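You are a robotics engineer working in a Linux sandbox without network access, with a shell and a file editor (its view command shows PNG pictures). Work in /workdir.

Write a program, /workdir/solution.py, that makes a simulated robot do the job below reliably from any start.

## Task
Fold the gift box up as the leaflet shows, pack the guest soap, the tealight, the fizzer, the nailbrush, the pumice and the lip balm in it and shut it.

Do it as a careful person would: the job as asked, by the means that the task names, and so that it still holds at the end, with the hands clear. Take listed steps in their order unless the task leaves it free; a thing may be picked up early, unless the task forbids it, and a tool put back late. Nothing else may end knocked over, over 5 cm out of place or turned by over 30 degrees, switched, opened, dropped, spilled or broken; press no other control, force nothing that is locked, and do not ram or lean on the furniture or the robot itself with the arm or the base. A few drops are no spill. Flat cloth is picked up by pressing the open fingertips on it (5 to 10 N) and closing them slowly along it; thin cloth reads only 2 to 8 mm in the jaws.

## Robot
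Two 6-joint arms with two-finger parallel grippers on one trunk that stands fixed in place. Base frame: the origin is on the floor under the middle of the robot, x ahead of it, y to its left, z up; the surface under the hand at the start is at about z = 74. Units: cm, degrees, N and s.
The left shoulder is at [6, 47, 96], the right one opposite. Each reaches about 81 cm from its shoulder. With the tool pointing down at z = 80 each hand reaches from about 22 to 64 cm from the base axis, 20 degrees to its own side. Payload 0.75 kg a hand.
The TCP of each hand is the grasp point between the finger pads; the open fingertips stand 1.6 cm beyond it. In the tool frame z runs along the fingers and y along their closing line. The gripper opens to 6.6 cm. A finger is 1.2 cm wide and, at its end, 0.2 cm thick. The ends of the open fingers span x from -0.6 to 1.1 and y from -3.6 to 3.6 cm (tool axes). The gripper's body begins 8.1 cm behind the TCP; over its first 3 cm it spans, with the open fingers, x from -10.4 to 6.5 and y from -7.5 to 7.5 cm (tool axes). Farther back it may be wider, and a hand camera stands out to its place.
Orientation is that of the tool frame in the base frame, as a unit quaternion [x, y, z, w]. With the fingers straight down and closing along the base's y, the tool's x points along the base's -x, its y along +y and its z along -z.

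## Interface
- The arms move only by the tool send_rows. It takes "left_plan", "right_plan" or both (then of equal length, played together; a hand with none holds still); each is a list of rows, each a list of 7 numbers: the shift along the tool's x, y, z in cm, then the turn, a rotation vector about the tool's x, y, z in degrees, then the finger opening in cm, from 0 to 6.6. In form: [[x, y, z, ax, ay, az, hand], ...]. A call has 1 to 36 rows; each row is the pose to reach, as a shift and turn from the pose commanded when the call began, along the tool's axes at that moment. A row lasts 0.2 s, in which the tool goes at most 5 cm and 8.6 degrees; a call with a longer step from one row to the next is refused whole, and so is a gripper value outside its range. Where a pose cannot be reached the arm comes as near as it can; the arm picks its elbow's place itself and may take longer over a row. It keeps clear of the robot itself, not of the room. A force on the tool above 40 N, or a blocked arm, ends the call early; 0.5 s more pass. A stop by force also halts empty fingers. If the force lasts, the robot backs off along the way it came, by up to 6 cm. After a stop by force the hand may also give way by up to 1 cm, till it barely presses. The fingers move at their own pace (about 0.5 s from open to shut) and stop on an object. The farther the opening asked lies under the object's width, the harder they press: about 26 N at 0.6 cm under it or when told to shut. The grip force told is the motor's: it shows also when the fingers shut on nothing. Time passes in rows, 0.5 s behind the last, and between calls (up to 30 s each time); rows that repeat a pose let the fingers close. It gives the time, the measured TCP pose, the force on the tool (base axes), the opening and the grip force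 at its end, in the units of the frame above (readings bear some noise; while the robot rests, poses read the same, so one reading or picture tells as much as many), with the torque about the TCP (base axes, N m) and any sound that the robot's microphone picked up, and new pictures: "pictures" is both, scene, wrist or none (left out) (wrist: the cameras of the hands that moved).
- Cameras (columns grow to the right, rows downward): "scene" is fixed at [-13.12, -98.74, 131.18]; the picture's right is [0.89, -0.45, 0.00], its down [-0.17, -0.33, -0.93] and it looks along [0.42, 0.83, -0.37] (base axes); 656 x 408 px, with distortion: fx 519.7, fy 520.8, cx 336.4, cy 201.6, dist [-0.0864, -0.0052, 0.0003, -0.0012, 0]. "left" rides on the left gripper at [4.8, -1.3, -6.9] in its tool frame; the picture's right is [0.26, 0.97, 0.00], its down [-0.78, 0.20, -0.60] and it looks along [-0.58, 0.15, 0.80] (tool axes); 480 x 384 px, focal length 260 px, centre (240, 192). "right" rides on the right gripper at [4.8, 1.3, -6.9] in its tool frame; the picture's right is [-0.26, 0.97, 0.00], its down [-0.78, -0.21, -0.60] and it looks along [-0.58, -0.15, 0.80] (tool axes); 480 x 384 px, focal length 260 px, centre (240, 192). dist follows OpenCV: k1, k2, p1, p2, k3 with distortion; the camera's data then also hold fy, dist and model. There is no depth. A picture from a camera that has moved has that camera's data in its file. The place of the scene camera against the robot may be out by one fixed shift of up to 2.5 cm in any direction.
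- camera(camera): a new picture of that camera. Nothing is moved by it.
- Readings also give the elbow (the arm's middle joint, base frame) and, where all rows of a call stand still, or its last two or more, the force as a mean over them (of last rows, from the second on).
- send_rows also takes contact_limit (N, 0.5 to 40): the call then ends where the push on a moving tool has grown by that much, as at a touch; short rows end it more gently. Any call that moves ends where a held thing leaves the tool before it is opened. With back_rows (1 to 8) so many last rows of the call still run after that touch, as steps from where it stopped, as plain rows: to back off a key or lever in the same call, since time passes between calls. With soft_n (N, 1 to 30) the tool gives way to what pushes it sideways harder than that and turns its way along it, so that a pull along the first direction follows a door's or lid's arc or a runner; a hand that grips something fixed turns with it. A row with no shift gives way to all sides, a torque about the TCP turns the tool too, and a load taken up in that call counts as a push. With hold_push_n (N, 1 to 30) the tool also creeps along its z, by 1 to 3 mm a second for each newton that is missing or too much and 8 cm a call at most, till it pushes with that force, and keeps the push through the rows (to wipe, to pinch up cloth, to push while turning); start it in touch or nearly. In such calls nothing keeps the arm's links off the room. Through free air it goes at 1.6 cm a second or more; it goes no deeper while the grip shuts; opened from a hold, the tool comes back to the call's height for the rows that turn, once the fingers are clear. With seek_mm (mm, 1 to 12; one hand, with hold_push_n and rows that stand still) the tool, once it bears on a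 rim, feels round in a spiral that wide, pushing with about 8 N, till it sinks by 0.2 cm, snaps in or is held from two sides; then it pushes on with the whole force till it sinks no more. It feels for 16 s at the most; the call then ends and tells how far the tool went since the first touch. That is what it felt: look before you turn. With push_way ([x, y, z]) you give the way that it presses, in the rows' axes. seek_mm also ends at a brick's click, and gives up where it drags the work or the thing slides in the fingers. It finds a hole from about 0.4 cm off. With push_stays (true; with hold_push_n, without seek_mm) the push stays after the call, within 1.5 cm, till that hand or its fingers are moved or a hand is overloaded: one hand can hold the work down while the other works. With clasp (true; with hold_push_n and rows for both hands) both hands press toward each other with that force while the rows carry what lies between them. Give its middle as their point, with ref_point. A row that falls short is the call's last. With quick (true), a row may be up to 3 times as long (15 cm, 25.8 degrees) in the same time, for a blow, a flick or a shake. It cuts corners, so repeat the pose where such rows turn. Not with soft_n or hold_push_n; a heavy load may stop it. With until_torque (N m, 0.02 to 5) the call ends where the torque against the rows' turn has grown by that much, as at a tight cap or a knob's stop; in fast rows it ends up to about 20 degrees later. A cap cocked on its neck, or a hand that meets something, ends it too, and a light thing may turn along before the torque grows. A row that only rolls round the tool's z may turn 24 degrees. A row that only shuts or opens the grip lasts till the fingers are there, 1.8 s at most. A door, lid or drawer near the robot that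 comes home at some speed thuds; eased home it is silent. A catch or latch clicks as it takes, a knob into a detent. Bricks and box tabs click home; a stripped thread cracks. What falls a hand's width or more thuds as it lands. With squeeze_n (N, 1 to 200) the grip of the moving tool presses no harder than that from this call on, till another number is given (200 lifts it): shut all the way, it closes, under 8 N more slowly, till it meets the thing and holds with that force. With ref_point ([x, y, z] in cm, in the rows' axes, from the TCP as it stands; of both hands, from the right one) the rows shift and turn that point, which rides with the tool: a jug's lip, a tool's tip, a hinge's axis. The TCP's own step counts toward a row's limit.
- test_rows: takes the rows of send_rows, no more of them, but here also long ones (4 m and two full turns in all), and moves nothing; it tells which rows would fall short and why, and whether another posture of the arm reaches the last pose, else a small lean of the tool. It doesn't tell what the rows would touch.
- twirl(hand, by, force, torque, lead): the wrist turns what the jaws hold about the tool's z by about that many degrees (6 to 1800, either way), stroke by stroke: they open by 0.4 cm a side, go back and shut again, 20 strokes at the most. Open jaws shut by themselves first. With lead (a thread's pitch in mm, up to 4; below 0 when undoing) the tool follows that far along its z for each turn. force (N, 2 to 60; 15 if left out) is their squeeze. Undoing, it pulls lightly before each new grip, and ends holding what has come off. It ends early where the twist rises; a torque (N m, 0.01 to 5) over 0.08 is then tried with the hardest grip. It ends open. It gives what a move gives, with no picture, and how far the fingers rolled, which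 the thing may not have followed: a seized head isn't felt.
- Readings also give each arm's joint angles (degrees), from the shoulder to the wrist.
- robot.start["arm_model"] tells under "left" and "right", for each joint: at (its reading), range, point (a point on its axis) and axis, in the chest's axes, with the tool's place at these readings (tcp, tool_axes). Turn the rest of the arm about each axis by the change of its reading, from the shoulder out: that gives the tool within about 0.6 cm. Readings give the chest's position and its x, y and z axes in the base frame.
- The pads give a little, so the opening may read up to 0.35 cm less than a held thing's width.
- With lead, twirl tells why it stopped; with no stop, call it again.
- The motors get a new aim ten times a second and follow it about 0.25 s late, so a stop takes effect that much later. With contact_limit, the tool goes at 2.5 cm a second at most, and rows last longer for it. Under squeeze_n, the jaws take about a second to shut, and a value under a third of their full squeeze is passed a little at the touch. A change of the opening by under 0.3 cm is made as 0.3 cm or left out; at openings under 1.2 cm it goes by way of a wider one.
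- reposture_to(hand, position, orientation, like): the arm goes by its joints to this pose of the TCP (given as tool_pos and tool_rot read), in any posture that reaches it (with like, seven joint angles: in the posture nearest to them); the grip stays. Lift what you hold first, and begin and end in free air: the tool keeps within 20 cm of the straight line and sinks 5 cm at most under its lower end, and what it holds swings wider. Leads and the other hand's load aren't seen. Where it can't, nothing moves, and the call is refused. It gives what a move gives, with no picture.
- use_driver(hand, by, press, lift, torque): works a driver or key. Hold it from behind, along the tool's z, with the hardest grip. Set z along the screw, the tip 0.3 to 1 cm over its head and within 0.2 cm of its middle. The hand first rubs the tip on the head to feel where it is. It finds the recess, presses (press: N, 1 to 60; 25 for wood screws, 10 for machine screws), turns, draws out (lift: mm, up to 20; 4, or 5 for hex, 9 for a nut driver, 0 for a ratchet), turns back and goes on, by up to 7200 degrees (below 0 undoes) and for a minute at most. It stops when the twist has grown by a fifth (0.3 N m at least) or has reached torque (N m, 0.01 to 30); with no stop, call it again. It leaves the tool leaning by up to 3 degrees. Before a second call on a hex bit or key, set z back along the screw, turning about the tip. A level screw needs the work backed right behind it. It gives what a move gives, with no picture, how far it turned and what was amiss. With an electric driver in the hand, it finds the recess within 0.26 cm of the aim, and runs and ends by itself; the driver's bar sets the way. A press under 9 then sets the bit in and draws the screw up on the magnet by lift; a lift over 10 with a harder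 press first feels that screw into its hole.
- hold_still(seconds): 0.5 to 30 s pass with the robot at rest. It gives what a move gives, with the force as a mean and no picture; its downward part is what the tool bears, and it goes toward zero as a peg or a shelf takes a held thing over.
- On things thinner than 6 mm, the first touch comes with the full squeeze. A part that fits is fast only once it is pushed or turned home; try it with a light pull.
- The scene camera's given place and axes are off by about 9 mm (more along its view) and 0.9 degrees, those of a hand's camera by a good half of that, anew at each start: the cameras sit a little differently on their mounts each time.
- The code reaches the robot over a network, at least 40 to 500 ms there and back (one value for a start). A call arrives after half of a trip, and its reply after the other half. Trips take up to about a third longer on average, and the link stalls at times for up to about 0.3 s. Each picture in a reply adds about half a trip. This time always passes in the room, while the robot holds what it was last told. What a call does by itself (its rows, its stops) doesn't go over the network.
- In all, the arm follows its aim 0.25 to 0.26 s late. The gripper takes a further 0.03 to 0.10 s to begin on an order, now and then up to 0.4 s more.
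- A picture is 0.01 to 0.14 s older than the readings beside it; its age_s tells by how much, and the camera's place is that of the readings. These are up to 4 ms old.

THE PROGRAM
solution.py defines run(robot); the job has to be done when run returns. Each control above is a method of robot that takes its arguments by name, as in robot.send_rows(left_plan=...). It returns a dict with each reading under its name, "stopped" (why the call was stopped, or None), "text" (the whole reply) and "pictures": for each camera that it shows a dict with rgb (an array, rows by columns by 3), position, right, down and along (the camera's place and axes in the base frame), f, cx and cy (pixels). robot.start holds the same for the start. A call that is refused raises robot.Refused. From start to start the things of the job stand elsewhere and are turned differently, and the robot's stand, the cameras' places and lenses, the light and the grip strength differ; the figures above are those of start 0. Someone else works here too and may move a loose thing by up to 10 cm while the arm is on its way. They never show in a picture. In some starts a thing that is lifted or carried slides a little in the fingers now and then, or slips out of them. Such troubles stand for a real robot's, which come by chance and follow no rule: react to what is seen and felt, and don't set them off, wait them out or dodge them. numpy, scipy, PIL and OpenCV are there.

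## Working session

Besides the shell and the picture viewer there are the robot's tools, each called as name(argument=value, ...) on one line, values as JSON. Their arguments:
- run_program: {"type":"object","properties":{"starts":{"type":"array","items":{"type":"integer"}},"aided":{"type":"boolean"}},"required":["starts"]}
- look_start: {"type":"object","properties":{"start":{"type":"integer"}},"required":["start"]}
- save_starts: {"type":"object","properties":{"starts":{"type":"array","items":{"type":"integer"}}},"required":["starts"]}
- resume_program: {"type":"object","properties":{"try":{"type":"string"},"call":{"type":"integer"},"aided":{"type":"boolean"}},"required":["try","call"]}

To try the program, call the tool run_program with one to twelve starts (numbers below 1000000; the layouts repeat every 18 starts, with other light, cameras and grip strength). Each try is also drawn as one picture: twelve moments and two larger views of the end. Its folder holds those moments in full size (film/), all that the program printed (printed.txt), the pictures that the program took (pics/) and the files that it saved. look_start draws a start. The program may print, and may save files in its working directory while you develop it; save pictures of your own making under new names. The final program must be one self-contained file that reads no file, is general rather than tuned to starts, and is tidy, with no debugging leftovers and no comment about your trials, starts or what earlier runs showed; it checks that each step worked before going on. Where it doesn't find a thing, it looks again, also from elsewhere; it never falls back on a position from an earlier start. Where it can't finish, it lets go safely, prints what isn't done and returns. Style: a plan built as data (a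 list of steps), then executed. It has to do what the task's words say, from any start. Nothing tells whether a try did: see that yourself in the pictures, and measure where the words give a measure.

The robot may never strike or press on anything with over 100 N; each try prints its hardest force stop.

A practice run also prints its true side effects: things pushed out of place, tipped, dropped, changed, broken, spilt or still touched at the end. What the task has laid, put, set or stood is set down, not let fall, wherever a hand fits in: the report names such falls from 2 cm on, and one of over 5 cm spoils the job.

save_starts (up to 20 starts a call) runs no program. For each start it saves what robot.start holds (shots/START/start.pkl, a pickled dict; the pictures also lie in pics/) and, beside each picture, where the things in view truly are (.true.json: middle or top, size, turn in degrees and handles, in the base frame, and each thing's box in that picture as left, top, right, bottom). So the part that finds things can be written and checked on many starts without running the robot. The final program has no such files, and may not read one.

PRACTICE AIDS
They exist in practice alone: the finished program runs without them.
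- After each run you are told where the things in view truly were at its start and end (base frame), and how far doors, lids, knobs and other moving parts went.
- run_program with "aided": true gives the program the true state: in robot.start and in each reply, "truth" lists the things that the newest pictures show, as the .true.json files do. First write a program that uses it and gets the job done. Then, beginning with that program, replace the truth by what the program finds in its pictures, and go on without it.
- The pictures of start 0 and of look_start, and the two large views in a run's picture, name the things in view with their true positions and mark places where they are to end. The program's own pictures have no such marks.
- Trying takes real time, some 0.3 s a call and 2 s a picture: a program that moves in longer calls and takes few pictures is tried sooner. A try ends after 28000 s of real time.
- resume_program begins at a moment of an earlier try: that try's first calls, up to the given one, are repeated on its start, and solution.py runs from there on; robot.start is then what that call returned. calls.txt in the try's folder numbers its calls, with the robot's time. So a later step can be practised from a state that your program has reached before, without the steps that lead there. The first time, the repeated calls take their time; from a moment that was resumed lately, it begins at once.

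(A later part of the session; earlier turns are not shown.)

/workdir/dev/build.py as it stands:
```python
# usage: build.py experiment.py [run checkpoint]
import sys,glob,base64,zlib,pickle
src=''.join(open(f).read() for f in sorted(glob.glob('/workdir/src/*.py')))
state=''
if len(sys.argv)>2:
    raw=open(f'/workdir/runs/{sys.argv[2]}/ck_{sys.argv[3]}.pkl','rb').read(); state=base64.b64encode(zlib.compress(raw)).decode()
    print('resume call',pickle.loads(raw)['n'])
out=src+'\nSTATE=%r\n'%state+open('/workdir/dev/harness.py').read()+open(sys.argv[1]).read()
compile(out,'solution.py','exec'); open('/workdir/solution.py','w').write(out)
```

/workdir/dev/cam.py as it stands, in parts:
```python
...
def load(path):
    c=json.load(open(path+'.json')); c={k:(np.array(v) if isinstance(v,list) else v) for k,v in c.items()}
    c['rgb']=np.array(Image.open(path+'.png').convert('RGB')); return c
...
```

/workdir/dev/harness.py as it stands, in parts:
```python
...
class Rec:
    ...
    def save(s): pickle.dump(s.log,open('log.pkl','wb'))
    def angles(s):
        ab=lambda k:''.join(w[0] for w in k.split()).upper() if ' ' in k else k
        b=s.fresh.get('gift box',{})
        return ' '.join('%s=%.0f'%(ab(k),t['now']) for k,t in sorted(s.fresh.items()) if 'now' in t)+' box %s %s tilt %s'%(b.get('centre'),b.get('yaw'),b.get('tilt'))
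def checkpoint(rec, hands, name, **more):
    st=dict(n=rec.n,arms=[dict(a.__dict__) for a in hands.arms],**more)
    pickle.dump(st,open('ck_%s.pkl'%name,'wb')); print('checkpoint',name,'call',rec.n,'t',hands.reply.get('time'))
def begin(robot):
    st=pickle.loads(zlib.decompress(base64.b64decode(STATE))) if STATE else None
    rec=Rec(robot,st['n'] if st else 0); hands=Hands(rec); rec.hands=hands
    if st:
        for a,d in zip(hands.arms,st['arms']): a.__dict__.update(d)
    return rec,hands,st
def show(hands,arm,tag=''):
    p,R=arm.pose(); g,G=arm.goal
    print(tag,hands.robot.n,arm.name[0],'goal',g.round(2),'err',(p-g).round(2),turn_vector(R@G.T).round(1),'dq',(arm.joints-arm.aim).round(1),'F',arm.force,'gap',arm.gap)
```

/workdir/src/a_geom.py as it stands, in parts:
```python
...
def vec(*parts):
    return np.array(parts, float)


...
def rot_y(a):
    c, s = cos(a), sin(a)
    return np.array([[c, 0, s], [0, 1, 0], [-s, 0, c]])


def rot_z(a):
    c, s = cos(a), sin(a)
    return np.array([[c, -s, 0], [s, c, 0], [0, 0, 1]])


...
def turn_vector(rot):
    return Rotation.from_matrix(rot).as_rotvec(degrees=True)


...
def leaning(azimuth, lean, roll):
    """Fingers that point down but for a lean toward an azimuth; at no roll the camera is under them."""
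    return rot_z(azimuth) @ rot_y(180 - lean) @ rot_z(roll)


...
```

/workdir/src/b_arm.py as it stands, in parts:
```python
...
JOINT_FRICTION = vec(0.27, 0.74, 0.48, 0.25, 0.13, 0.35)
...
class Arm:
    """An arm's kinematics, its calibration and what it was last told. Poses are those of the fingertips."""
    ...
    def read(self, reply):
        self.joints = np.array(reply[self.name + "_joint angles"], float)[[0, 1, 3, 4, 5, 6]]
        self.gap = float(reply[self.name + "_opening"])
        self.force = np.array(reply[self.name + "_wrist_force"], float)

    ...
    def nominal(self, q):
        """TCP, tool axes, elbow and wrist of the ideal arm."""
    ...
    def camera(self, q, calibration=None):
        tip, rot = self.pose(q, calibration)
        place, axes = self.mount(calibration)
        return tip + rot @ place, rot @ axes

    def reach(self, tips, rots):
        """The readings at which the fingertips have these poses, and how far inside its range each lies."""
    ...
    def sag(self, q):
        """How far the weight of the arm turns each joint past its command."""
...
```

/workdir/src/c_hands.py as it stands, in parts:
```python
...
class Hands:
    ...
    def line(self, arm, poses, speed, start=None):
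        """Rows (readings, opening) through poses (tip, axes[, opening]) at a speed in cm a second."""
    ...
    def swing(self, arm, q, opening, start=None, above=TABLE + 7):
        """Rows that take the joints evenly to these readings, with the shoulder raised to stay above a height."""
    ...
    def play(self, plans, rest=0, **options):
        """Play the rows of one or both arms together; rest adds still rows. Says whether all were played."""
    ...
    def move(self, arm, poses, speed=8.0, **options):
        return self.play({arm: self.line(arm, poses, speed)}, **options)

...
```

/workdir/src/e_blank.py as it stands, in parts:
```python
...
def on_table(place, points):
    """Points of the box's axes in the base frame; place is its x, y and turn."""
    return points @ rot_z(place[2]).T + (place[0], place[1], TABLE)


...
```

View /workdir/v/b.png

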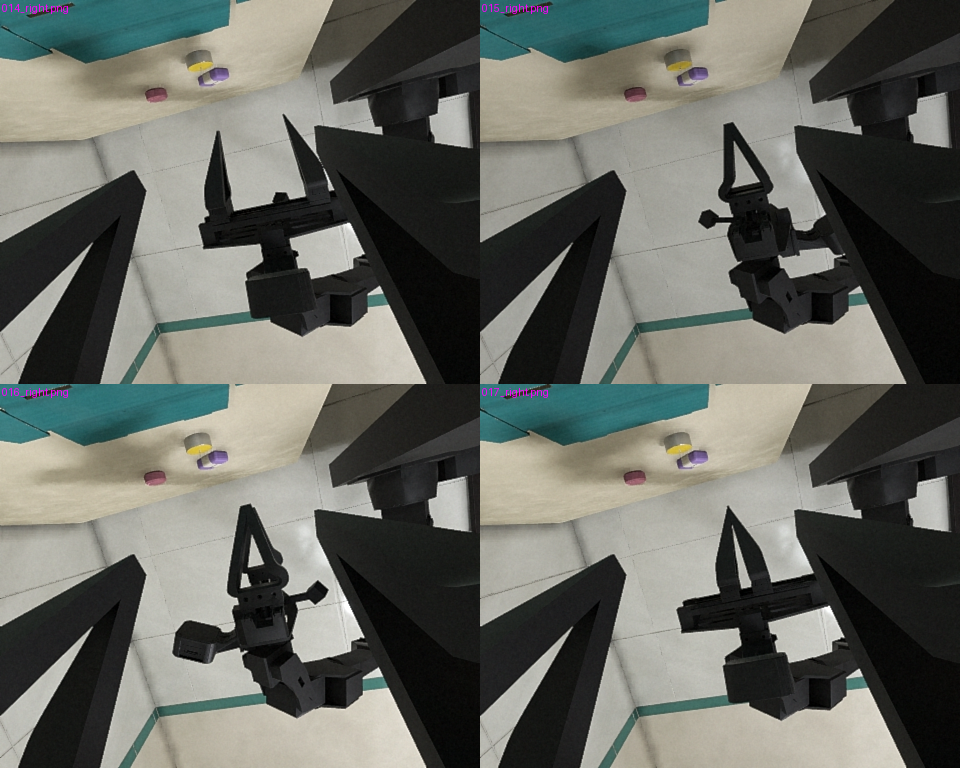

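View /workdir/v/a.png

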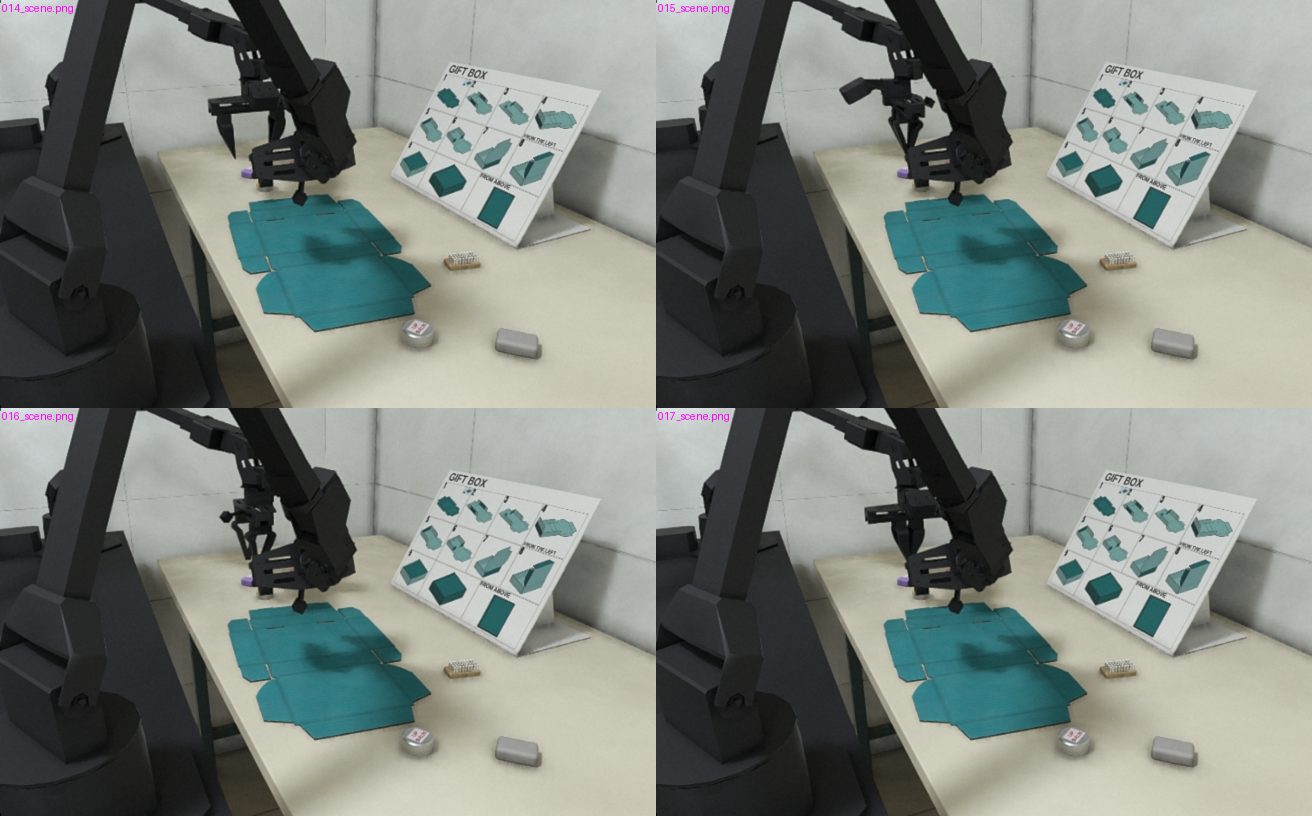

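```bash
cd /workdir; cat >> dev/harness.py <<'EOF'
def snap(rec,hands,tag,cam='scene'):
    rec.camera(camera=cam); print(tag,rec.n,rec.angles())
def hop(hands,arm,tip,rot,opening):
    q,m=arm.reach(tip,rot)
    if m<3: print('   margin',arm.name,m.round(1),q.round(0))
    return hands.swing(arm,q,opening)
EOF
cat > exp/e2.py <<'EOF'
def run(robot):
    rec,hands,st=begin(robot)
    try:
        L,R=hands.arms; place=st['place']; yaw=place[2]
        B=lambda x,y,z:on_table(place,vec(x,y,z))
        rl=leaning(-70,30,0); rr=leaning(yaw+180,35,90)
        hands.play({L:hop(hands,L,B(0,-3,7),rl,0),R:hop(hands,R,B(15.5,2,7),rr,0)})
        hands.play({L:hands.line(L,[(B(0,-3,1),rl),(B(0,-3,-0.6),rl)],5),R:hands.line(R,[(B(15.5,2,1),rr),(B(15,2,-0.3),rr)],5)},2,pictures='both')
        show(hands,L);show(hands,R);print(rec.angles())
        checkpoint(rec,hands,'down',place=place)
        for x,z in ((14,-0.3),(13.5,-0.3),(13,-0.3),(12.5,-0.3),(12.5,0.5),(12,1.5),(11,2.5),(9.3,3.5)):
            hands.move(R,[(B(x,2,z),rr)],3,rest=2,pictures='scene'); show(hands,R,(x,z)); print(rec.angles())
        hands.move(R,[(B(14,2,3.5),rr)],3,rest=2,pictures='scene'); show(hands,R); print(rec.angles())
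        for x,z in ((8,3.5),(7,3),(6,2)):
            hands.move(R,[(B(12,2,3),rr),(B(9.3,2,3.5),rr),(B(x,2,z),rr)],4,rest=2,pictures='scene'); show(hands,R,(x,z)); print(rec.angles())
            hands.move(R,[(B(9.3,2,3.5),rr),(B(14,2,3.5),rr)],4,rest=2,pictures='scene'); print('   back',rec.angles())
        rec.hold_still(seconds=10); snap(rec,hands,'later')
    finally: rec.save()
EOF
python3 dev/build.py exp/e2.py 005_start2 survey
```

```text
resume call 9
```

resume_program(try="005_start2", call=9, aided=true)

```text
start 2: the program ran to its end; ended at 92 s after 19 calls; force stops 0; side effects: none; picture: runs/006_start2/film.png
truly, at the start (base frame, cm): gift box middle [44.0, -4.9, 74.1], turned 172.0 degrees; guest soap middle [44.0, 30.3, 74.9], turned -146.0 degrees; gift box inside top [44.0, -5.1, 74.3], turned 172.0 degrees; tealight middle [43.7, 20.1, 74.8], turned 145.0 degrees; fizzer middle [55.6, 30.8, 74.9], turned -121.0 degrees; nailbrush middle [61.4, -27.0, 74.9], turned 167.0 degrees; pumice middle [54.0, -47.4, 74.9], turned -47.0 degrees; lip balm middle [44.0, -40.2, 74.9], turned 29.0 degrees; gift box right front ear middle [34.0, 6.6, 74.1], turned to -0.0 degrees (shut 90.0, open 0.0); gift box inner wall middle [46.1, 10.0, 74.1], turned to 0.0 degrees (shut 90.0, open 0.0); gift box wall top middle [45.8, 7.4, 74.1], turned to -0.0 degrees (shut 90.0, open 0.0); gift box front wall middle [45.4, 4.8, 74.1], turned to -0.0 degrees (shut 90.0, open 0.0); gift box right back ear middle [31.3, -12.9, 74.1], turned to 0.0 degrees (shut 90.0, open 0.0); gift box right side middle [32.6, -3.3, 74.1], turned to 0.0 degrees (shut 90.0, open 0.0); gift box right lid wing middle [30.9, -22.6, 74.1], turned to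 0.0 degrees (shut 90.0, open 0.0); gift box back wall middle [42.7, -14.6, 74.1], turned to -0.0 degrees (shut 90.0, open 0.0)
truly, at the end (base frame, cm): gift box middle [45.1, -4.7, 74.2], turned 172.0 degrees; guest soap middle [44.0, 30.3, 74.9], turned -146.0 degrees; gift box inside top [45.0, -4.8, 74.3], turned 172.0 degrees; tealight middle [43.7, 20.1, 74.8], turned 145.0 degrees; nailbrush middle [61.4, -27.0, 74.9], turned 167.0 degrees; pumice middle [54.0, -47.4, 74.9], turned -47.0 degrees; lip balm middle [44.0, -40.2, 74.9], turned 29.0 degrees; gift box right side middle [33.7, -3.0, 74.2], turned to -0.0 degrees (shut 90.0, open 0.0); gift box front wall middle [46.5, 5.0, 74.2], turned to 0.0 degrees (shut 90.0, open 0.0); gift box right back ear middle [32.3, -12.6, 74.2], turned to 0.2 degrees (shut 90.0, open 0.0); gift box wall top middle [46.9, 7.7, 74.2], turned to -0.0 degrees (shut 90.0, open 0.0); gift box right front ear middle [35.1, 6.9, 74.2], turned to 0.0 degrees (shut 90.0, open 0.0); gift box inner wall middle [47.2, 10.3, 74.2], turned to -0.0 degrees (shut 90.0, open 0.0); gift box back wall middle [43.7, -14.3, 74.2], turned to -0.0 degrees (shut 90.0, open 0.0); gift box left side middle [56.5, -6.3, 74.2], turned to -0.0 degrees (shut 90.0, open 0.0); gift box left front ear middle [57.9, 3.6, 74.2], turned to 0.0 degrees (shut 90.0, open 0.0)
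truly, parts that move: gift box right front ear turns from 90 (shut) to 0 (open) degrees: -0 at the start, -0 to -0 on the way, 0 at the end; gift box inner wall turns from 90 (shut) to 0 (open) degrees: 0 at the start, 0 to 0 on the way, -0 at the end; gift box wall top turns from 90 (shut) to 0 (open) degrees: -0 at the start, -0 to -0 on the way, -0 at the end; gift box front wall turns from 90 (shut) to 0 (open) degrees: -0 at the start, -0 to -0 on the way, 0 at the end; gift box right back ear turns from 90 (shut) to 0 (open) degrees: 0 at the start, 0 to 0.2 on the way, 0.2 at the end; gift box right side turns from 90 (shut) to 0 (open) degrees: 0 at the start, 0 to 0 on the way, -0 at the end; gift box right lid wing turns from 90 (shut) to 0 (open) degrees: 0 at the start, 0 to 0 on the way, 0 at the end; gift box back wall turns from 90 (shut) to 0 (open) degrees: -0 at the start, -0 to -0 on the way, -0 at the end
6, -4.4, 74.2] 171.0 tilt 0
(12.5, -0.3) 15 r goal [31.87 -5.23 73.7 ] err [-0.48  1.42  0.82] [ 1.8 -1.2  0.9] dq [ 1.3 -0.3 -0.9 -1.2  0.   1.5] F [-7.4 -6.4 11.4] gap 0.0
BW=0 FW=0 IW=-0 LFE=0 LS=-0 RBE=0 RFE=0 RS=-0 WT=-0 box [44.8, -4.4, 74.2] 171.0 tilt 0
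(12.5, 0.5) 16 r goal [31.87 -5.23 74.5 ] err [-0.12  0.64  0.02] [ 1.4 -0.4 -0.2] dq [ 0.4  0.3 -0.5 -0.6 -0.5  1.6] F [ 2.   8.8 -6.3] gap 0.0
BW=-0 FW=0 IW=-0 LFE=0 LS=-0 RBE=0 RFE=0 RS=-0 WT=-0 box [45.1, -4.7, 74.2] 172.0 tilt 0
(12, 1.5) 17 r goal [32.37 -5.29 75.5 ] err [-0.04  0.45 -0.01] [ 0.9 -0.5 -0.3] dq [ 0.3  0.3 -0.5 -0.6 -0.2  1.4] F [ 1.2  4.7 -6.2] gap 0.0
BW=-0 FW=0 IW=-0 LFE=0 LS=-0 RBE=0 RFE=0 RS=-0 WT=-0 box [45.1, -4.7, 74.2] 172.0 tilt 0
(11, 2.5) 18 r goal [33.36 -5.42 76.5 ] err [-0.08  0.49 -0.08] [ 0.9 -0.7 -0.3] dq [ 0.4  0.5 -0.5 -0.8 -0.1  1.7] F [ 0.  -0.5 -5.1] gap 0.0
BW=-0 FW=0 IW=-0 LFE=0 LS=-0 RBE=0 RFE=0 RS=-0 WT=-0 box [45.1, -4.7, 74.2] 172.0 tilt 0
(9.3, 3.5) 19 r goal [35.05 -5.64 77.5 ] err [-0.12  0.42 -0.07] [ 1.  -0.3 -0.4] dq [ 0.3  0.3 -0.3 -0.4 -0.4  1.4] F [-0.5  0.4 -6.2] gap 0.0
BW=-0 FW=0 IW=-0 LFE=0 LS=-0 RBE=0 RLW=0 RS=-0 WT=-0 box [45.1, -4.7, 74.2] 172.0 tilt 0
 20 r goal [30.39 -5.04 77.5 ] err [ 0.13  0.18 -0.16] [ 0.9 -0.1 -0.8] dq [-0.1  0.4 -0.3 -0.3 -0.4  1.3] F [ 4.6  7.2 -5.9] gap 0.0
BW=-0 FW=0 IW=-0 LFE=0 LS=-0 RBE=0 RFE=0 RS=-0 WT=-0 box [45.1, -4.7, 74.2] 172.0 tilt 0
(8, 3.5) 21 r goal [36.34 -5.81 77.5 ] err [-0.05  0.44 -0.06] [ 1.2 -0.4 -0.5] dq [ 0.3  0.3 -0.3 -0.6 -0.5  1.8] F [-3.8 -6.1  3.5] gap 0.0
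BW=-0 FW=0 IW=-0 LFE=0 LS=-0 RBE=0 RFE=0 RS=-0 WT=-0 box [45.1, -4.7, 74.2] 172.0 tilt 0
   back BW=-0 FW=0 IW=-0 LFE=0 LS=-0 RBE=0 RFE=0 RS=-0 WT=-0 box [45.1, -4.7, 74.2] 172.0 tilt 0
(7, 3) 23 r goal [37.33 -5.93 77.  ] err [-0.01  0.43  0.02] [ 1.  -0.6  0. ] dq [ 0.3  0.2 -0.1 -0.9 -0.6  1.5] F [-4.5 -7.7  3.8] gap 0.0
BW=-0 FW=0 IW=-0 LFE=0 LS=-0 RBE=0 RFE=0 RLW=0 RS=-0 WT=-0 box [45.1, -4.7, 74.2] 172.0 tilt 0
   back BW=-0 FW=0 IW=-0 LFE=0 LS=-0 RBE=0 RFE=0 RS=-0 WT=-0 box [45.1, -4.7, 74.2] 172.0 tilt 0
(6, 2) 25 r goal [38.32 -6.06 76.  ] err [-0.04  0.44 -0.06] [ 0.8 -0.6 -0. ] dq [ 0.3  0.3 -0.3 -0.9 -0.4  1.5] F [-4.6 -7.1  3.3] gap 0.0
BW=-0 FW=0 IW=-0 LFE=0 LS=-0 RBE=0 RFE=0 RS=-0 WT=-0 box [45.1, -4.7, 74.2] 172.0 tilt 0
   back BW=-0 FW=0 IW=-0 LFE=0 LS=-0 RBE=0 RFE=0 RS=-0 WT=-0 box [45.1, -4.7, 74.2] 172.0 tilt 0
later 28 BW=-0 FW=0 IW=-0 LFE=0 LS=-0 RBE=0 RFE=0 RS=-0 WT=-0 box [45.1, -4.7, 74.2] 172.0 tilt 0
```

```bash
cd /workdir; head -20 runs/006_start2/printed.txt; ls runs/006_start2/pics/*.png | tr '\n' ' '; cat runs/006_start2/calls.txt | cut -c1-150
```

```text
  !! 11 None ["right hand out of reach, approached as far as the arm can: row 2 (row 2: the arm would meet the robot's body; short by 0.7 cm and 0.0 degrees)"]
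 11 l goal [44.8  -1.88 78.99] err [0. 0. 0.] [0. 0. 0.] dq [0. 0. 0. 0. 0. 0.] F [ 0.8 -2.1  4.6] gap 0.0
 11 r goal [28.95 -4.81 80.26] err [0. 0. 0.] [0. 0. 0.] dq [0. 0. 0. 0. 0. 0.] F [-0.9 -5.9 13.2] gap 0.0
BW=-0 FW=-0 IW=0 LFE=-0 LS=0 RBE=0 RFE=-0 RS=0 WT=-0 box [44.0, -4.9, 74.1] 172.0 tilt 0
checkpoint down call 11 t 39.1
(14, -0.3) 12 r goal [30.39 -5.04 73.7 ] err [0.45 0.84 0.78] [ 1.5 -1.3 -0.5] dq [ 0.1 -0.1 -1.2 -1.1  0.5  1.3] F [-4.9 -8.3 13.4] gap 0.0
BW=0 FW=0 IW=-0 LFE=0 LS=-0 RBE=0 RFE=0 RS=-0 WT=-0 box [44.3, -4.7, 74.2] 172.0 tilt 0
(13.5, -0.3) 13 r goal [30.88 -5.1  73.7 ] err [0.15 1.1  0.83] [ 1.7 -1.4  0.1] dq [ 0.5 -0.2 -1.1 -1.3  0.3  1.5] F [-5.7 -7.5 14. ] gap 0.0
BW=0 FW=0 IW=-0 LFE=0 LS=-0 RBE=0 RFE=0 RS=-0 WT=-0 box [44.4, -4.6, 74.2] 171.0 tilt 0
(13, -0.3) 14 r goal [31.38 -5.17 73.7 ] err [-0.23  1.24  0.75] [ 1.7 -1.2  0.6] dq [ 1.  -0.2 -1.  -1.2  0.1  1.5] F [-6.7 -8.3 12.4] gap 0.0
BW=0 FW=0 IW=-0 LFE=0 LS=-0 RBE=0 RFE=0 RS=-0 WT=-0 box [44.6, -4.4, 74.2] 171.0 tilt 0
(12.5, -0.3) 15 r goal [31.87 -5.23 73.7 ] err [-0.48  1.42  0.82] [ 1.8 -1.2  0.9] dq [ 1.3 -0.3 -0.9 -1.2  0.   1.5] F [-7.4 -6.4 11.4] gap 0.0
BW=0 FW=0 IW=-0 LFE=0 LS=-0 RBE=0 RFE=0 RS=-0 WT=-0 box [44.8, -4.4, 74.2] 171.0 tilt 0
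(12.5, 0.5) 16 r goal [31.87 -5.23 74.5 ] err [-0.12  0.64  0.02] [ 1.4 -0.4 -0.2] dq [ 0.4  0.3 -0.5 -0.6 -0.5  1.6] F [ 2.   8.8 -6.3] gap 0.0
BW=-0 FW=0 IW=-0 LFE=0 LS=-0 RBE=0 RFE=0 RS=-0 WT=-0 box [45.1, -4.7, 74.2] 172.0 tilt 0
(12, 1.5) 17 r goal [32.37 -5.29 75.5 ] err [-0.04  0.45 -0.01] [ 0.9 -0.5 -0.3] dq [ 0.3  0.3 -0.5 -0.6 -0.2  1.4] F [ 1.2  4.7 -6.2] gap 0.0
BW=-0 FW=0 IW=-0 LFE=0 LS=-0 RBE=0 RFE=0 RS=-0 WT=-0 box [45.1, -4.7, 74.2] 172.0 tilt 0
(11, 2.5) 18 r goal [33.36 -5.42 76.5 ] err [-0.08  0.49 -0.08] [ 0.9 -0.7 -0.3] dq [ 0.4  0.5 -0.5 -0.8 -0.1  1.7] F [ 0.  -0.5 -5.1] gap 0.0
BW=-0 FW=0 IW=-0 LFE=0 LS=-0 RBE=0 RFE=0 RS=-0 WT=-0 box [45.1, -4.7, 74.2] 172.0 tilt 0
(9.3, 3.5) 19 r goal [35.05 -5.64 77.5 ] err [-0.12  0.42 -0.07] [ 1.  -0.3 -0.4] dq [ 0.3  0.3 -0.3 -0.4 -0.4  1.4] F [-0.5  0.4 -6.2] gap 0.0
runs/006_start2/pics/013_left.png runs/006_start2/pics/013_right.png runs/006_start2/pics/017_left.png runs/006_start2/pics/017_right.png runs/006_start2/pics/017_scene.png runs/006_start2/pics/018_scene.png runs/006_start2/pics/019_scene.png runs/006_start2/pics/020_scene.png runs/006_start2/pics/021_scene.png runs/006_start2/pics/022_scene.png runs/006_start2/pics/023_scene.png runs/006_start2/pics/024_scene.png runs/006_start2/pics/025_scene.png runs/006_start2/pics/026_scene.png runs/006_start2/pics/027_scene.png runs/006_start2/pics/028_scene.png runs/006_start2/pics/029_scene.png runs/006_start2/pics/030_scene.png runs/006_start2/pics/031_scene.png runs/006_start2/pics/032_scene.png runs/006_start2/pics/035_scene.png 1 1.2 s reposture_to
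2 2.2 s reposture_to
3 6.6 s send_rows
4 9.5 s send_rows
5 15.2 s send_rows
6 18.1 s send_rows
7 22.2 s send_rows
8 25.8 s send_rows
9 29.6 s send_rows
10 37.8 s send_rows
11 39.1 s send_rows
12 43.3 s send_rows
13 45.0 s send_rows
14 46.7 s send_rows
15 48.4 s send_rows
16 50.3 s send_rows
17 52.2 s send_rows
18 54.2 s send_rows
19 56.5 s send_rows
20 59.6 s send_rows
21 62.8 s send_rows
22 65.9 s send_rows
23 69.4 s send_rows
24 72.7 s send_rows
25 76.5 s send_rows
26 80.3 s send_rows
27 91.3 s hold_still
28 91.7 s camera
```

View /workdir/runs/006_start2/film.png

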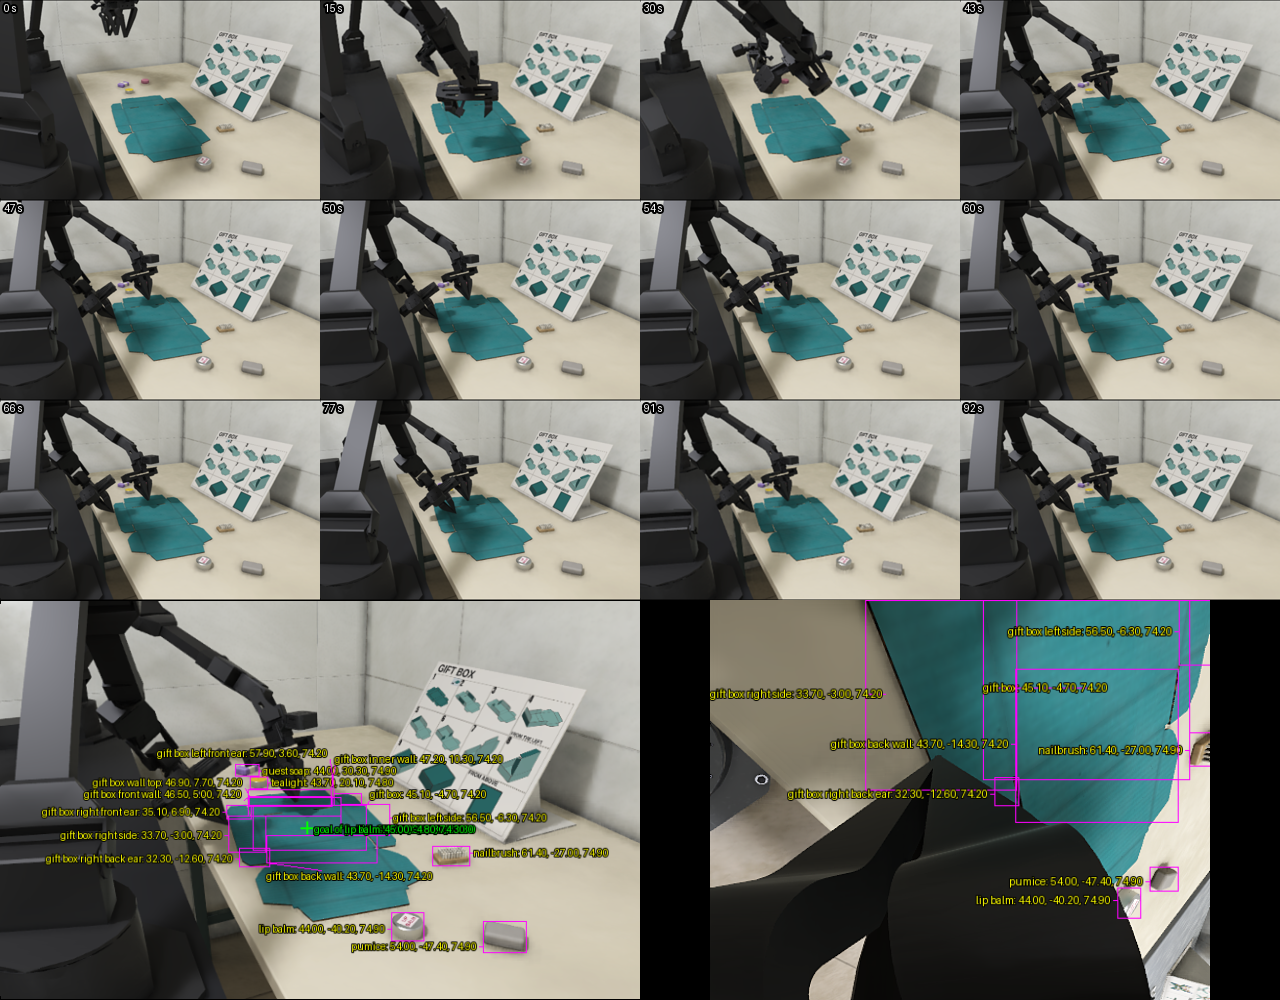

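```bash
cd /workdir; cat > exp/e3.py <<'EOF'
def run(robot):
    rec,hands,st=begin(robot)
    try:
        L,R=hands.arms; place=st['place']; yaw=place[2]
        B=lambda x,y,z:on_table(place,vec(x,y,z))
        rl=leaning(-80,35,0)
        rr=rot_z(yaw)@rot_y(8)@leaning(-90,30,0)      # leaning toward box -y, outer (+x) finger lower
        print(rr)
        def F(x,y,z): return B(x,y,z)-rr[:,1]*3.3*np.sign(rr[:,1]@(B(1,0,0)-B(0,0,0)))
        hands.play({L:hop(hands,L,B(0,-4,7),rl,0),R:hop(hands,R,F(15,3,7),rr,6.6)})
        hands.play({L:hands.line(L,[(B(0,-4,1),rl),(B(0,-4,-0.8),rl)],5),R:hands.line(R,[(F(15,3,1),rr),(F(14.6,3,-0.1),rr)],5)},2,pictures='both')
        show(hands,L);show(hands,R);print(rec.angles())
        checkpoint(rec,hands,'down',place=place)
        for x,z in ((13.8,-0.1),(13.2,-0.1),(13.1,0.6),(12.9,1.4),(12,2.6),(9.3,3.8)):
            hands.move(R,[(F(x,3,z),rr)],3,rest=2,pictures='both'); show(hands,R,(x,z)); print(rec.angles())
        checkpoint(rec,hands,'up',place=place)
    finally: rec.save()
EOF
python3 dev/build.py exp/e3.py 005_start2 survey
```

```text
resume call 9
```

resume_program(try="005_start2", call=9, aided=true)

```text
start 2: the program ran to its end; ended at 52 s after 8 calls; force stops 1, the hardest at 40 N; side effects: none; picture: runs/007_start2/film.png
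truly, at the start (base frame, cm): gift box middle [44.0, -4.9, 74.1], turned 172.0 degrees; guest soap middle [44.0, 30.3, 74.9], turned -146.0 degrees; gift box inside top [44.0, -5.1, 74.3], turned 172.0 degrees; tealight middle [43.7, 20.1, 74.8], turned 145.0 degrees; fizzer middle [55.6, 30.8, 74.9], turned -121.0 degrees; nailbrush middle [61.4, -27.0, 74.9], turned 167.0 degrees; pumice middle [54.0, -47.4, 74.9], turned -47.0 degrees; lip balm middle [44.0, -40.2, 74.9], turned 29.0 degrees; gift box right front ear middle [34.0, 6.6, 74.1], turned to -0.0 degrees (shut 90.0, open 0.0); gift box inner wall middle [46.1, 10.0, 74.1], turned to 0.0 degrees (shut 90.0, open 0.0); gift box wall top middle [45.8, 7.4, 74.1], turned to -0.0 degrees (shut 90.0, open 0.0); gift box front wall middle [45.4, 4.8, 74.1], turned to -0.0 degrees (shut 90.0, open 0.0); gift box right back ear middle [31.3, -12.9, 74.1], turned to 0.0 degrees (shut 90.0, open 0.0); gift box right side middle [32.6, -3.3, 74.1], turned to 0.0 degrees (shut 90.0, open 0.0); gift box right lid wing middle [30.9, -22.6, 74.1], turned to 0.0 degrees (shut 90.0, open 0.0); gift box back wall middle [42.7, -14.6, 74.1], turned to -0.0 degrees (shut 90.0, open 0.0)
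truly, at the end (base frame, cm): gift box middle [44.5, -5.7, 74.2], turned 172.0 degrees; guest soap middle [44.0, 30.3, 74.9], turned -146.0 degrees; gift box inside top [44.5, -5.8, 74.3], turned 172.0 degrees; tealight middle [43.7, 20.1, 74.8], turned 145.0 degrees; nailbrush middle [61.4, -27.0, 74.9], turned 167.0 degrees; pumice middle [54.0, -47.4, 74.9], turned -47.0 degrees; lip balm middle [44.0, -40.2, 74.9], turned 29.0 degrees; gift box front wall middle [46.0, 4.0, 74.2], turned to 0.0 degrees (shut 90.0, open 0.0); gift box wall top middle [46.3, 6.7, 74.2], turned to -0.0 degrees (shut 90.0, open 0.0); gift box right side middle [33.1, -4.0, 74.2], turned to 0.0 degrees (shut 90.0, open 0.0); gift box inner wall middle [46.7, 9.3, 74.2], turned to -0.0 degrees (shut 90.0, open 0.0); gift box right back ear middle [31.8, -13.6, 74.2], turned to 0.0 degrees (shut 90.0, open 0.0); gift box back wall middle [43.1, -15.4, 74.1], turned to -0.0 degrees (shut 90.0, open 0.0); gift box left side middle [55.9, -7.3, 74.2], turned to 0.0 degrees (shut 90.0, open 0.0); gift box right front ear middle [34.6, 5.9, 74.2], turned to 0.0 degrees (shut 90.0, open 0.0); gift box left front ear middle [57.4, 2.5, 74.2], turned to 0.0 degrees (shut 90.0, open 0.0)
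truly, parts that move: gift box right front ear turns from 90 (shut) to 0 (open) degrees: -0 at the start, -0 to -0 on the way, 0 at the end; gift box inner wall turns from 90 (shut) to 0 (open) degrees: 0 at the start, 0 to 0 on the way, -0 at the end; gift box wall top turns from 90 (shut) to 0 (open) degrees: -0 at the start, -0 to -0 on the way, -0 at the end; gift box front wall turns from 90 (shut) to 0 (open) degrees: -0 at the start, -0 to -0 on the way, 0 at the end; gift box right back ear turns from 90 (shut) to 0 (open) degrees: 0 at the start, 0 to 0 on the way, 0 at the end; gift box right side turns from 90 (shut) to 0 (open) degrees: 0 at the start, 0 to 0 on the way, 0 at the end; gift box right lid wing turns from 90 (shut) to 0 (open) degrees: 0 at the start, 0 to 0 on the way, 0 at the end; gift box back wall turns from 90 (shut) to 0 (open) degrees: -0 at the start, -0 to -0 on the way, -0 at the end
[[-0.04 -0.98  0.18]
 [-0.87  0.13  0.48]
 [-0.5  -0.14 -0.86]]
 11 l goal [45.04 -0.88 73.2 ] err [ 0.65 -0.64  1.74] [-1.4 -1.   0.4] dq [-0.  -1.2 -0.8  0.   0.1  0.6] F [-7.   7.  15.2] gap 0.0
 11 r goal [32.9  -6.37 74.36] err [-0.34  0.18  0.53] [0.3 0.  0.9] dq [ 0.2 -0.8  0.3 -1.   0.7  0.6] F [-12.1 -16.1  22.2] gap 6.6
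FW=0 IW=-0 LFE=0 LS=0 RBE=0 RFE=0 RS=0 WT=-0 box [44.5, -5.6, 74.1] 172.0 tilt 0
checkpoint down call 11 t 38.0
(13.8, -0.1) 12 r goal [33.7  -6.47 74.36] err [-1.07  0.33  0.51] [0.4 0.6 1.3] dq [ 0.8 -1.1  0.9  1.1  0.9 -1. ] F [-14.8 -18.1  24.4] gap 6.6
FW=0 IW=-0 LFE=0 LS=0 RBE=0 RFE=0 RS=0 WT=-0 box [44.5, -5.7, 74.1] 172.0 tilt 0
  !! 13 stopped in row 3 (right hand): the force on the tool passed its limit at 40 N (the readings are from after the stop); the commanded pose is now the measured one []
(13.2, -0.1) 13 r goal [32.58 -6.14 74.8 ] err [0. 0. 0.] [0. 0. 0.] dq [0. 0. 0. 0. 0. 0.] F [-1.4 -1.9  1.3] gap 6.6
FW=0 IW=-0 LFE=0 LS=0 RBE=0 RFE=0 RS=0 WT=-0 box [44.5, -5.7, 74.1] 172.0 tilt 0
(13.1, 0.6) 14 r goal [34.39 -6.56 75.06] err [0.16 0.31 0.34] [ 0.6 -0.7  0.2] dq [ 0.1 -0.2 -0.2  1.7 -0.3 -1.9] F [-2.5 -2.7 -1.2] gap 6.6
BW=0 FW=0 IW=-0 LS=0 RBE=0 RFE=0 RS=0 WT=-0 box [44.5, -5.7, 74.1] 172.0 tilt 0
(12.9, 1.4) 15 r goal [34.59 -6.59 75.86] err [0.27 0.49 1.03] [ 1.1 -0.9  0.3] dq [ 0.1 -1.  -0.2  1.2 -0.  -1.4] F [-2.1  0.1 -6.1] gap 6.6
FW=0 IW=-0 LFE=0 LS=0 RBE=0 RFE=0 RS=0 WT=-0 box [44.5, -5.7, 74.2] 172.0 tilt 0
(12, 2.6) 16 r goal [35.48 -6.7  77.06] err [0.25 0.57 1.09] [ 1.3 -1.   0.3] dq [ 0.2 -1.  -0.2  1.3 -0.1 -1.4] F [-0.9  0.5 -5.6] gap 6.6
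FW=0 IW=-0 LFE=0 LS=0 RBE=0 RFE=0 RS=0 WT=-0 box [44.5, -5.7, 74.2] 172.0 tilt 0
(9.3, 3.8) 17 r goal [38.16 -7.05 78.26] err [0.25 0.41 1.14] [ 1.1 -1.   0.1] dq [ 0.1 -1.2 -0.1  0.6 -0.1 -0.6] F [-6.3 -3.2 -1.5] gap 6.6
BW=-0 FW=0 IW=-0 LFE=0 LS=0 RBE=0 RFE=0 RS=0 WT=-0 box [44.5, -5.7, 74.2] 172.0 tilt 0
checkpoint up call 17 t 51.3
```

```bash
cd /workdir; cat > dev/t10.py <<'EOF'
import sys,glob,pickle
exec(''.join(open(f).read() for f in sorted(glob.glob('/workdir/src/*.py'))))
np.set_printoptions(suppress=True, linewidth=200, precision=2)
def jac(a,q):
    p,R=a.nominal(q)[:2]; J=np.zeros((6,6))
    for i in range(6):
        d=np.zeros(6); d[i]=1e-3; p2,R2=a.nominal(q+d)[:2]
        J[:3,i]=(p2-p)/100/np.radians(1e-3); J[3:,i]=turn_vector(R2@R.T)/1e-3
    return J
rows=[]
for run in ('005_start2','006_start2','007_start2'):
    log=pickle.load(open(f'runs/{run}/log.pkl','rb'))
    for e in log:
        if run=='006_start2' or (run=='007_start2' and e['n']>12): continue
        r=e['reply']
        if e['call']!='send_rows': continue
        for n in ('left','right'):
            a=Arm(n,r); d=e['arms'][n]
            cmd=d['aim']-a.sag(d['aim'])+JOINT_FRICTION*d['drag']
            tau=jac(a,a.joints).T@np.concatenate([r[n+'_wrist_force'],r[n+'_wrist_torque']])
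            dq=a.joints-cmd-a.sag(a.joints)
            rows.append((tau,dq)); print(run[:3],e['n'],n[0],tau,dq)
T=np.array([r[0] for r in rows]);D=np.array([r[1] for r in rows])
for i in range(6):
    k=np.polyfit(T[:,i],D[:,i],1); print(i,k,'kp',57.3/k[0],'res',np.std(D[:,i]-np.polyval(k,T[:,i])))
EOF
python3 dev/t10.py
```

```text
005 3 l [ 0.18 -2.17 -1.86  0.64 -0.18  0.02] [ 0.17 -0.96 -0.03 -0.09 -0.19 -0.08]
005 3 r [ 0.49 -1.33 -1.33  0.35 -0.26  0.1 ] [ 0.13 -0.56 -0.39  0.14 -0.01  0.13]
005 4 l [-0.94  2.07  0.06 -0.27 -0.44 -0.11] [-0.35  0.63  0.47 -0.04 -0.14 -0.17]
005 4 r [ 0.23  0.09 -2.31 -0.46 -0.81 -0.07] [-0.26  0.5  -0.24 -0.05 -0.04 -0.15]
005 5 l [-0.7   1.29 -1.45 -0.09 -0.9  -0.09] [-0.19  0.7  -0.27  0.51  0.07 -0.59]
005 5 r [-0.05 -1.44 -1.35  0.11 -0.17 -0.07] [ 0.21 -0.35 -0.32 -0.57  0.19  0.08]
005 6 l [-1.89  0.47  2.89  0.07  2.18 -0.09] [-0.18 -0.79  0.64  0.15 -0.19  0.05]
005 6 r [ 0.12  1.02  0.85 -0.2  -0.31 -0.08] [ 0.24  0.46  0.5   0.14 -0.02 -0.62]
005 7 l [ 1.16  1.13 -2.1  -0.19 -1.22 -0.03] [ 0.27  0.86 -0.63  0.82  0.13 -1.04]
005 7 r [ 1.21 -0.36  1.75 -0.71  1.29 -0.17] [ 0.34 -0.68  0.38 -0.22  0.15 -0.52]
005 8 l [-0.17  2.79  4.69 -0.16  4.44 -0.11] [ 0.26 -0.68  0.39 -0.35 -0.1  -0.18]
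005 8 r [ 0.12  0.95 -0.59 -0.15 -0.75 -0.12] [-0.29  0.4   0.12  0.19 -0.11 -0.49]
005 9 l [-0.5   0.68 -2.68  0.54 -1.85 -0.18] [ 0.14  0.68 -0.26 -0.02 -0.24 -0.67]
005 9 r [-0.12  0.25 -2.05  0.41 -0.56  0.04] [ 0.32  0.62 -0.31  0.62  0.   -0.74]
005 10 l [-0.28  0.84  3.47  0.    2.36  0.08] [-0.2  -0.69  0.59  0.16 -0.11  0.03]
005 10 r [ 0.9  -1.09  1.18 -0.48  0.92  0.08] [-0.17 -0.62  0.56  0.15 -0.31  0.08]
005 11 l [-0.46 -0.3  -3.81  0.03 -2.88  0.14] [-0.27  0.89 -0.64 -0.15  0.11  0.56]
005 11 r [ 0.93 -1.39  0.69 -0.32  0.92  0.06] [-0.17 -0.52  0.36  0.15 -0.11  0.08]
005 12 l [ 0.44  0.88  3.13  0.05  2.04 -0.11] [ 0.28 -0.78  0.58  0.05 -0.12 -0.33]
005 12 r [ 0.61 -0.91  0.72 -0.26  0.65  0.09] [-0.17 -0.42  0.26  0.15 -0.11  0.08]
005 13 l [-0.5   0.51  1.96 -0.13  1.4   0.13] [-0.2  -0.6   0.39 -0.15 -0.11  0.33]
005 13 r [ 0.16 -1.01  0.33 -0.12  0.52  0.05] [-0.07 -0.42  0.26  0.25 -0.11  0.08]
007 10 l [ 0.86 -0.39  2.29 -0.    1.76  0.14] [-0.25 -0.82  0.65  0.24 -0.17 -0.07]
007 10 r [ 0.52 -0.2   2.06  0.08  1.16  0.15] [-0.29 -0.49  0.21 -0.25  0.28  0.9 ]
007 11 l [ 0.69 -7.21 -1.7   0.43  0.97  0.07] [-0.31 -1.94 -0.31 -0.25  0.26  0.92]
007 11 r [ 0.81 -5.92  3.22 -0.25  2.19 -0.  ] [ 0.49 -1.58  0.74 -1.26  0.81  0.91]
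007 12 l [-0.   -5.74 -0.81  0.3   1.02  0.11] [-0.31 -1.84 -0.31 -0.15  0.26  0.92]
007 12 r [ 1.35 -6.32  4.01 -0.29  2.74  0.03] [ 1.11 -1.82  1.34  1.36  0.77 -1.38]
0 [ 0.19 -0.02] kp 308.1351973132765 res 0.299608977712378
1 [ 0.25 -0.19] kp 230.55462336632826 res 0.5398245972315281
2 [0.18 0.09] kp 312.3313324403347 res 0.2214847847614787
3 [-0.06  0.05] kp -884.8617984672758 res 0.4504531850271986
4 [0.03 0.01] kp 1674.633618566877 res 0.2549135952174446
5 [ 3.09 -0.07] kp 18.527859863852683 res 0.4807657913530495
```

```bash
cd /workdir; cat >> dev/t10.py <<'EOF'
print()
log=pickle.load(open(f'runs/007_start2/log.pkl','rb'))
print(log[1]['reply']['text'])
for run in ('005_start2','007_start2'):
  for e in pickle.load(open(f'runs/{run}/log.pkl','rb'))[2:]:
    r=e['reply']
    for n in ('left','right'):
        a=Arm(n,r); p,R,el,w=a.nominal(a.joints); F=np.array(r[n+'_wrist_force']); T=np.array(r[n+'_wrist_torque'])
        if e['n']>=10: print(e['n'],n[0],F,T,'rxF',np.cross((p-w)/100,F))
EOF
python3 dev/t10.py | tail -62 | cut -c1-250
```

```text
005 11 l [-0.46 -0.3  -3.81  0.03 -2.88  0.14] [-0.27  0.89 -0.64 -0.15  0.11  0.56]
005 11 r [ 0.93 -1.39  0.69 -0.32  0.92  0.06] [-0.17 -0.52  0.36  0.15 -0.11  0.08]
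005 12 l [ 0.44  0.88  3.13  0.05  2.04 -0.11] [ 0.28 -0.78  0.58  0.05 -0.12 -0.33]
005 12 r [ 0.61 -0.91  0.72 -0.26  0.65  0.09] [-0.17 -0.42  0.26  0.15 -0.11  0.08]
005 13 l [-0.5   0.51  1.96 -0.13  1.4   0.13] [-0.2  -0.6   0.39 -0.15 -0.11  0.33]
005 13 r [ 0.16 -1.01  0.33 -0.12  0.52  0.05] [-0.07 -0.42  0.26  0.25 -0.11  0.08]
007 10 l [ 0.86 -0.39  2.29 -0.    1.76  0.14] [-0.25 -0.82  0.65  0.24 -0.17 -0.07]
007 10 r [ 0.52 -0.2   2.06  0.08  1.16  0.15] [-0.29 -0.49  0.21 -0.25  0.28  0.9 ]
007 11 l [ 0.69 -7.21 -1.7   0.43  0.97  0.07] [-0.31 -1.94 -0.31 -0.25  0.26  0.92]
007 11 r [ 0.81 -5.92  3.22 -0.25  2.19 -0.  ] [ 0.49 -1.58  0.74 -1.26  0.81  0.91]
007 12 l [-0.   -5.74 -0.81  0.3   1.02  0.11] [-0.31 -1.84 -0.31 -0.15  0.26  0.92]
007 12 r [ 1.35 -6.32  4.01 -0.29  2.74  0.03] [ 1.11 -1.82  1.34  1.36  0.77 -1.38]
0 [ 0.19 -0.02] kp 308.1351973132765 res 0.299608977712378
1 [ 0.25 -0.19] kp 230.55462336632826 res 0.5398245972315281
2 [0.18 0.09] kp 312.3313324403347 res 0.2214847847614787
3 [-0.06  0.05] kp -884.8617984672758 res 0.4504531850271986
4 [0.03 0.01] kp 1674.633618566877 res 0.2549135952174446
5 [ 3.09 -0.07] kp 18.527859863852683 res 0.4807657913530495

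time: 38.0
left_tool_pos: [45.01, -1.33, 76.31]
left_tool_rot: [0.584, 0.746, -0.202, 0.248]
left_wrist_force: [-7.0, 7.0, 15.2]
left_mean force: [-7.76, 8.94, 14.53]
left_wrist_torque: [0.14, 0.2, -0.04]
left_opening: 0.0
left_finger_force: 20.1
left_joint angles: [45.1, 51.8, 0.0, 74.1, 43.2, 28.1, -65.2]
left_elbow: [25.18, 27.7, 109.91]
right_tool_pos: [32.76, -7.58, 76.48]
right_tool_rot: [-0.601, 0.753, 0.151, 0.222]
right_wrist_force: [-12.1, -16.1, 22.2]
right_mean force: [-11.52, -15.57, 21.16]
right_wrist_torque: [-0.33, 0.71, 0.35]
right_opening: 6.6
right_finger_force: 0.0
right_joint angles: [51.3, 31.9, 0.0, 113.6, 64.9, 12.0, -87.5]
right_elbow: [19.1, -30.68, 118.33]
left joints allow a turn about the tool's z of: [110.0, -240.0]
right joints allow a turn about the tool's z of: [260.0, -90.0]
chest position: [-0.06, -0.03, 96.01]
chest axes: [[1.0, 0.0, 0.0006], [0.0, 1.0, 0.0002], [-0.0006, -0.0002, 1.0]]
10 l [-7.2  9.8  0.3] [-0.09  0.    0.08] rxF [ 1.96  1.44 -0.01]
10 r [-5.8 -3.2  3.5] [-0.12  0.06 -0.07] rxF [0.41 0.4  1.05]
11 l [  9.4 -10.9  -1.9] [-0.08  0.08  0.14] rxF [-2.17 -1.87 -0.  ]
11 r [-5.  -2.3  4. ] [-0.15  0.05 -0.06] rxF [0.58 0.33 0.91]
12 l [-7.2  7.9 -0.1] [-0.05 -0.08 -0.11] rxF [ 1.58  1.44 -0.01]
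12 r [-4.  -2.1  2.8] [-0.11  0.06 -0.1 ] rxF [0.37 0.27 0.73]
13 l [-3.5  5.6  0.3] [0.1  0.02 0.13] rxF [1.12 0.7  0.01]
13 r [-2.7 -2.2  2.8] [-0.08  0.03 -0.06] rxF [0.36 0.17 0.48]
12 l [-6.4  8.  12.9] [ 0.07  0.25 -0.03] rxF [-0.25  0.68 -0.54]
12 r [-14.8 -18.1  24.4] [-0.32  0.77  0.36] rxF [-0.66  1.84  0.96]
13 l [-2.6  4.1  2.6] [-0.02 -0.05  0.05] rxF [ 0.34  0.34 -0.2 ]
13 r [-1.4 -1.9  1.3] [-0.01  0.26  0.12] rxF [-0.2   0.21  0.09]
14 l [-2.8  2.3  1.1] [ 0.01 -0.04  0.03] rxF [ 0.24  0.42 -0.27]
14 r [-2.5 -2.7 -1.2] [0.06 0.03 0.12] rxF [-0.58  0.47  0.16]
15 l [-1.5  2.8  1. ] [-0.04 -0.01  0.01] rxF [ 0.33  0.21 -0.1 ]
15 r [-2.1  0.1 -6.1] [ 0.01 -0.12  0.01] rxF [-0.6   0.56  0.21]
16 l [-1.9  2.8  0.3] [-0.05 -0.02  0.  ] rxF [ 0.41  0.29 -0.15]
16 r [-0.9  0.5 -5.6] [ 0.02 -0.13  0.02] rxF [-0.48  0.34  0.11]
17 l [-1.7  1.4 -0.2] [-0.04  0.04  0.  ] rxF [ 0.25  0.28 -0.16]
17 r [-6.3 -3.2 -1.5] [ 0.01 -0.12  0.04] rxF [-0.69  1.12  0.53]
```

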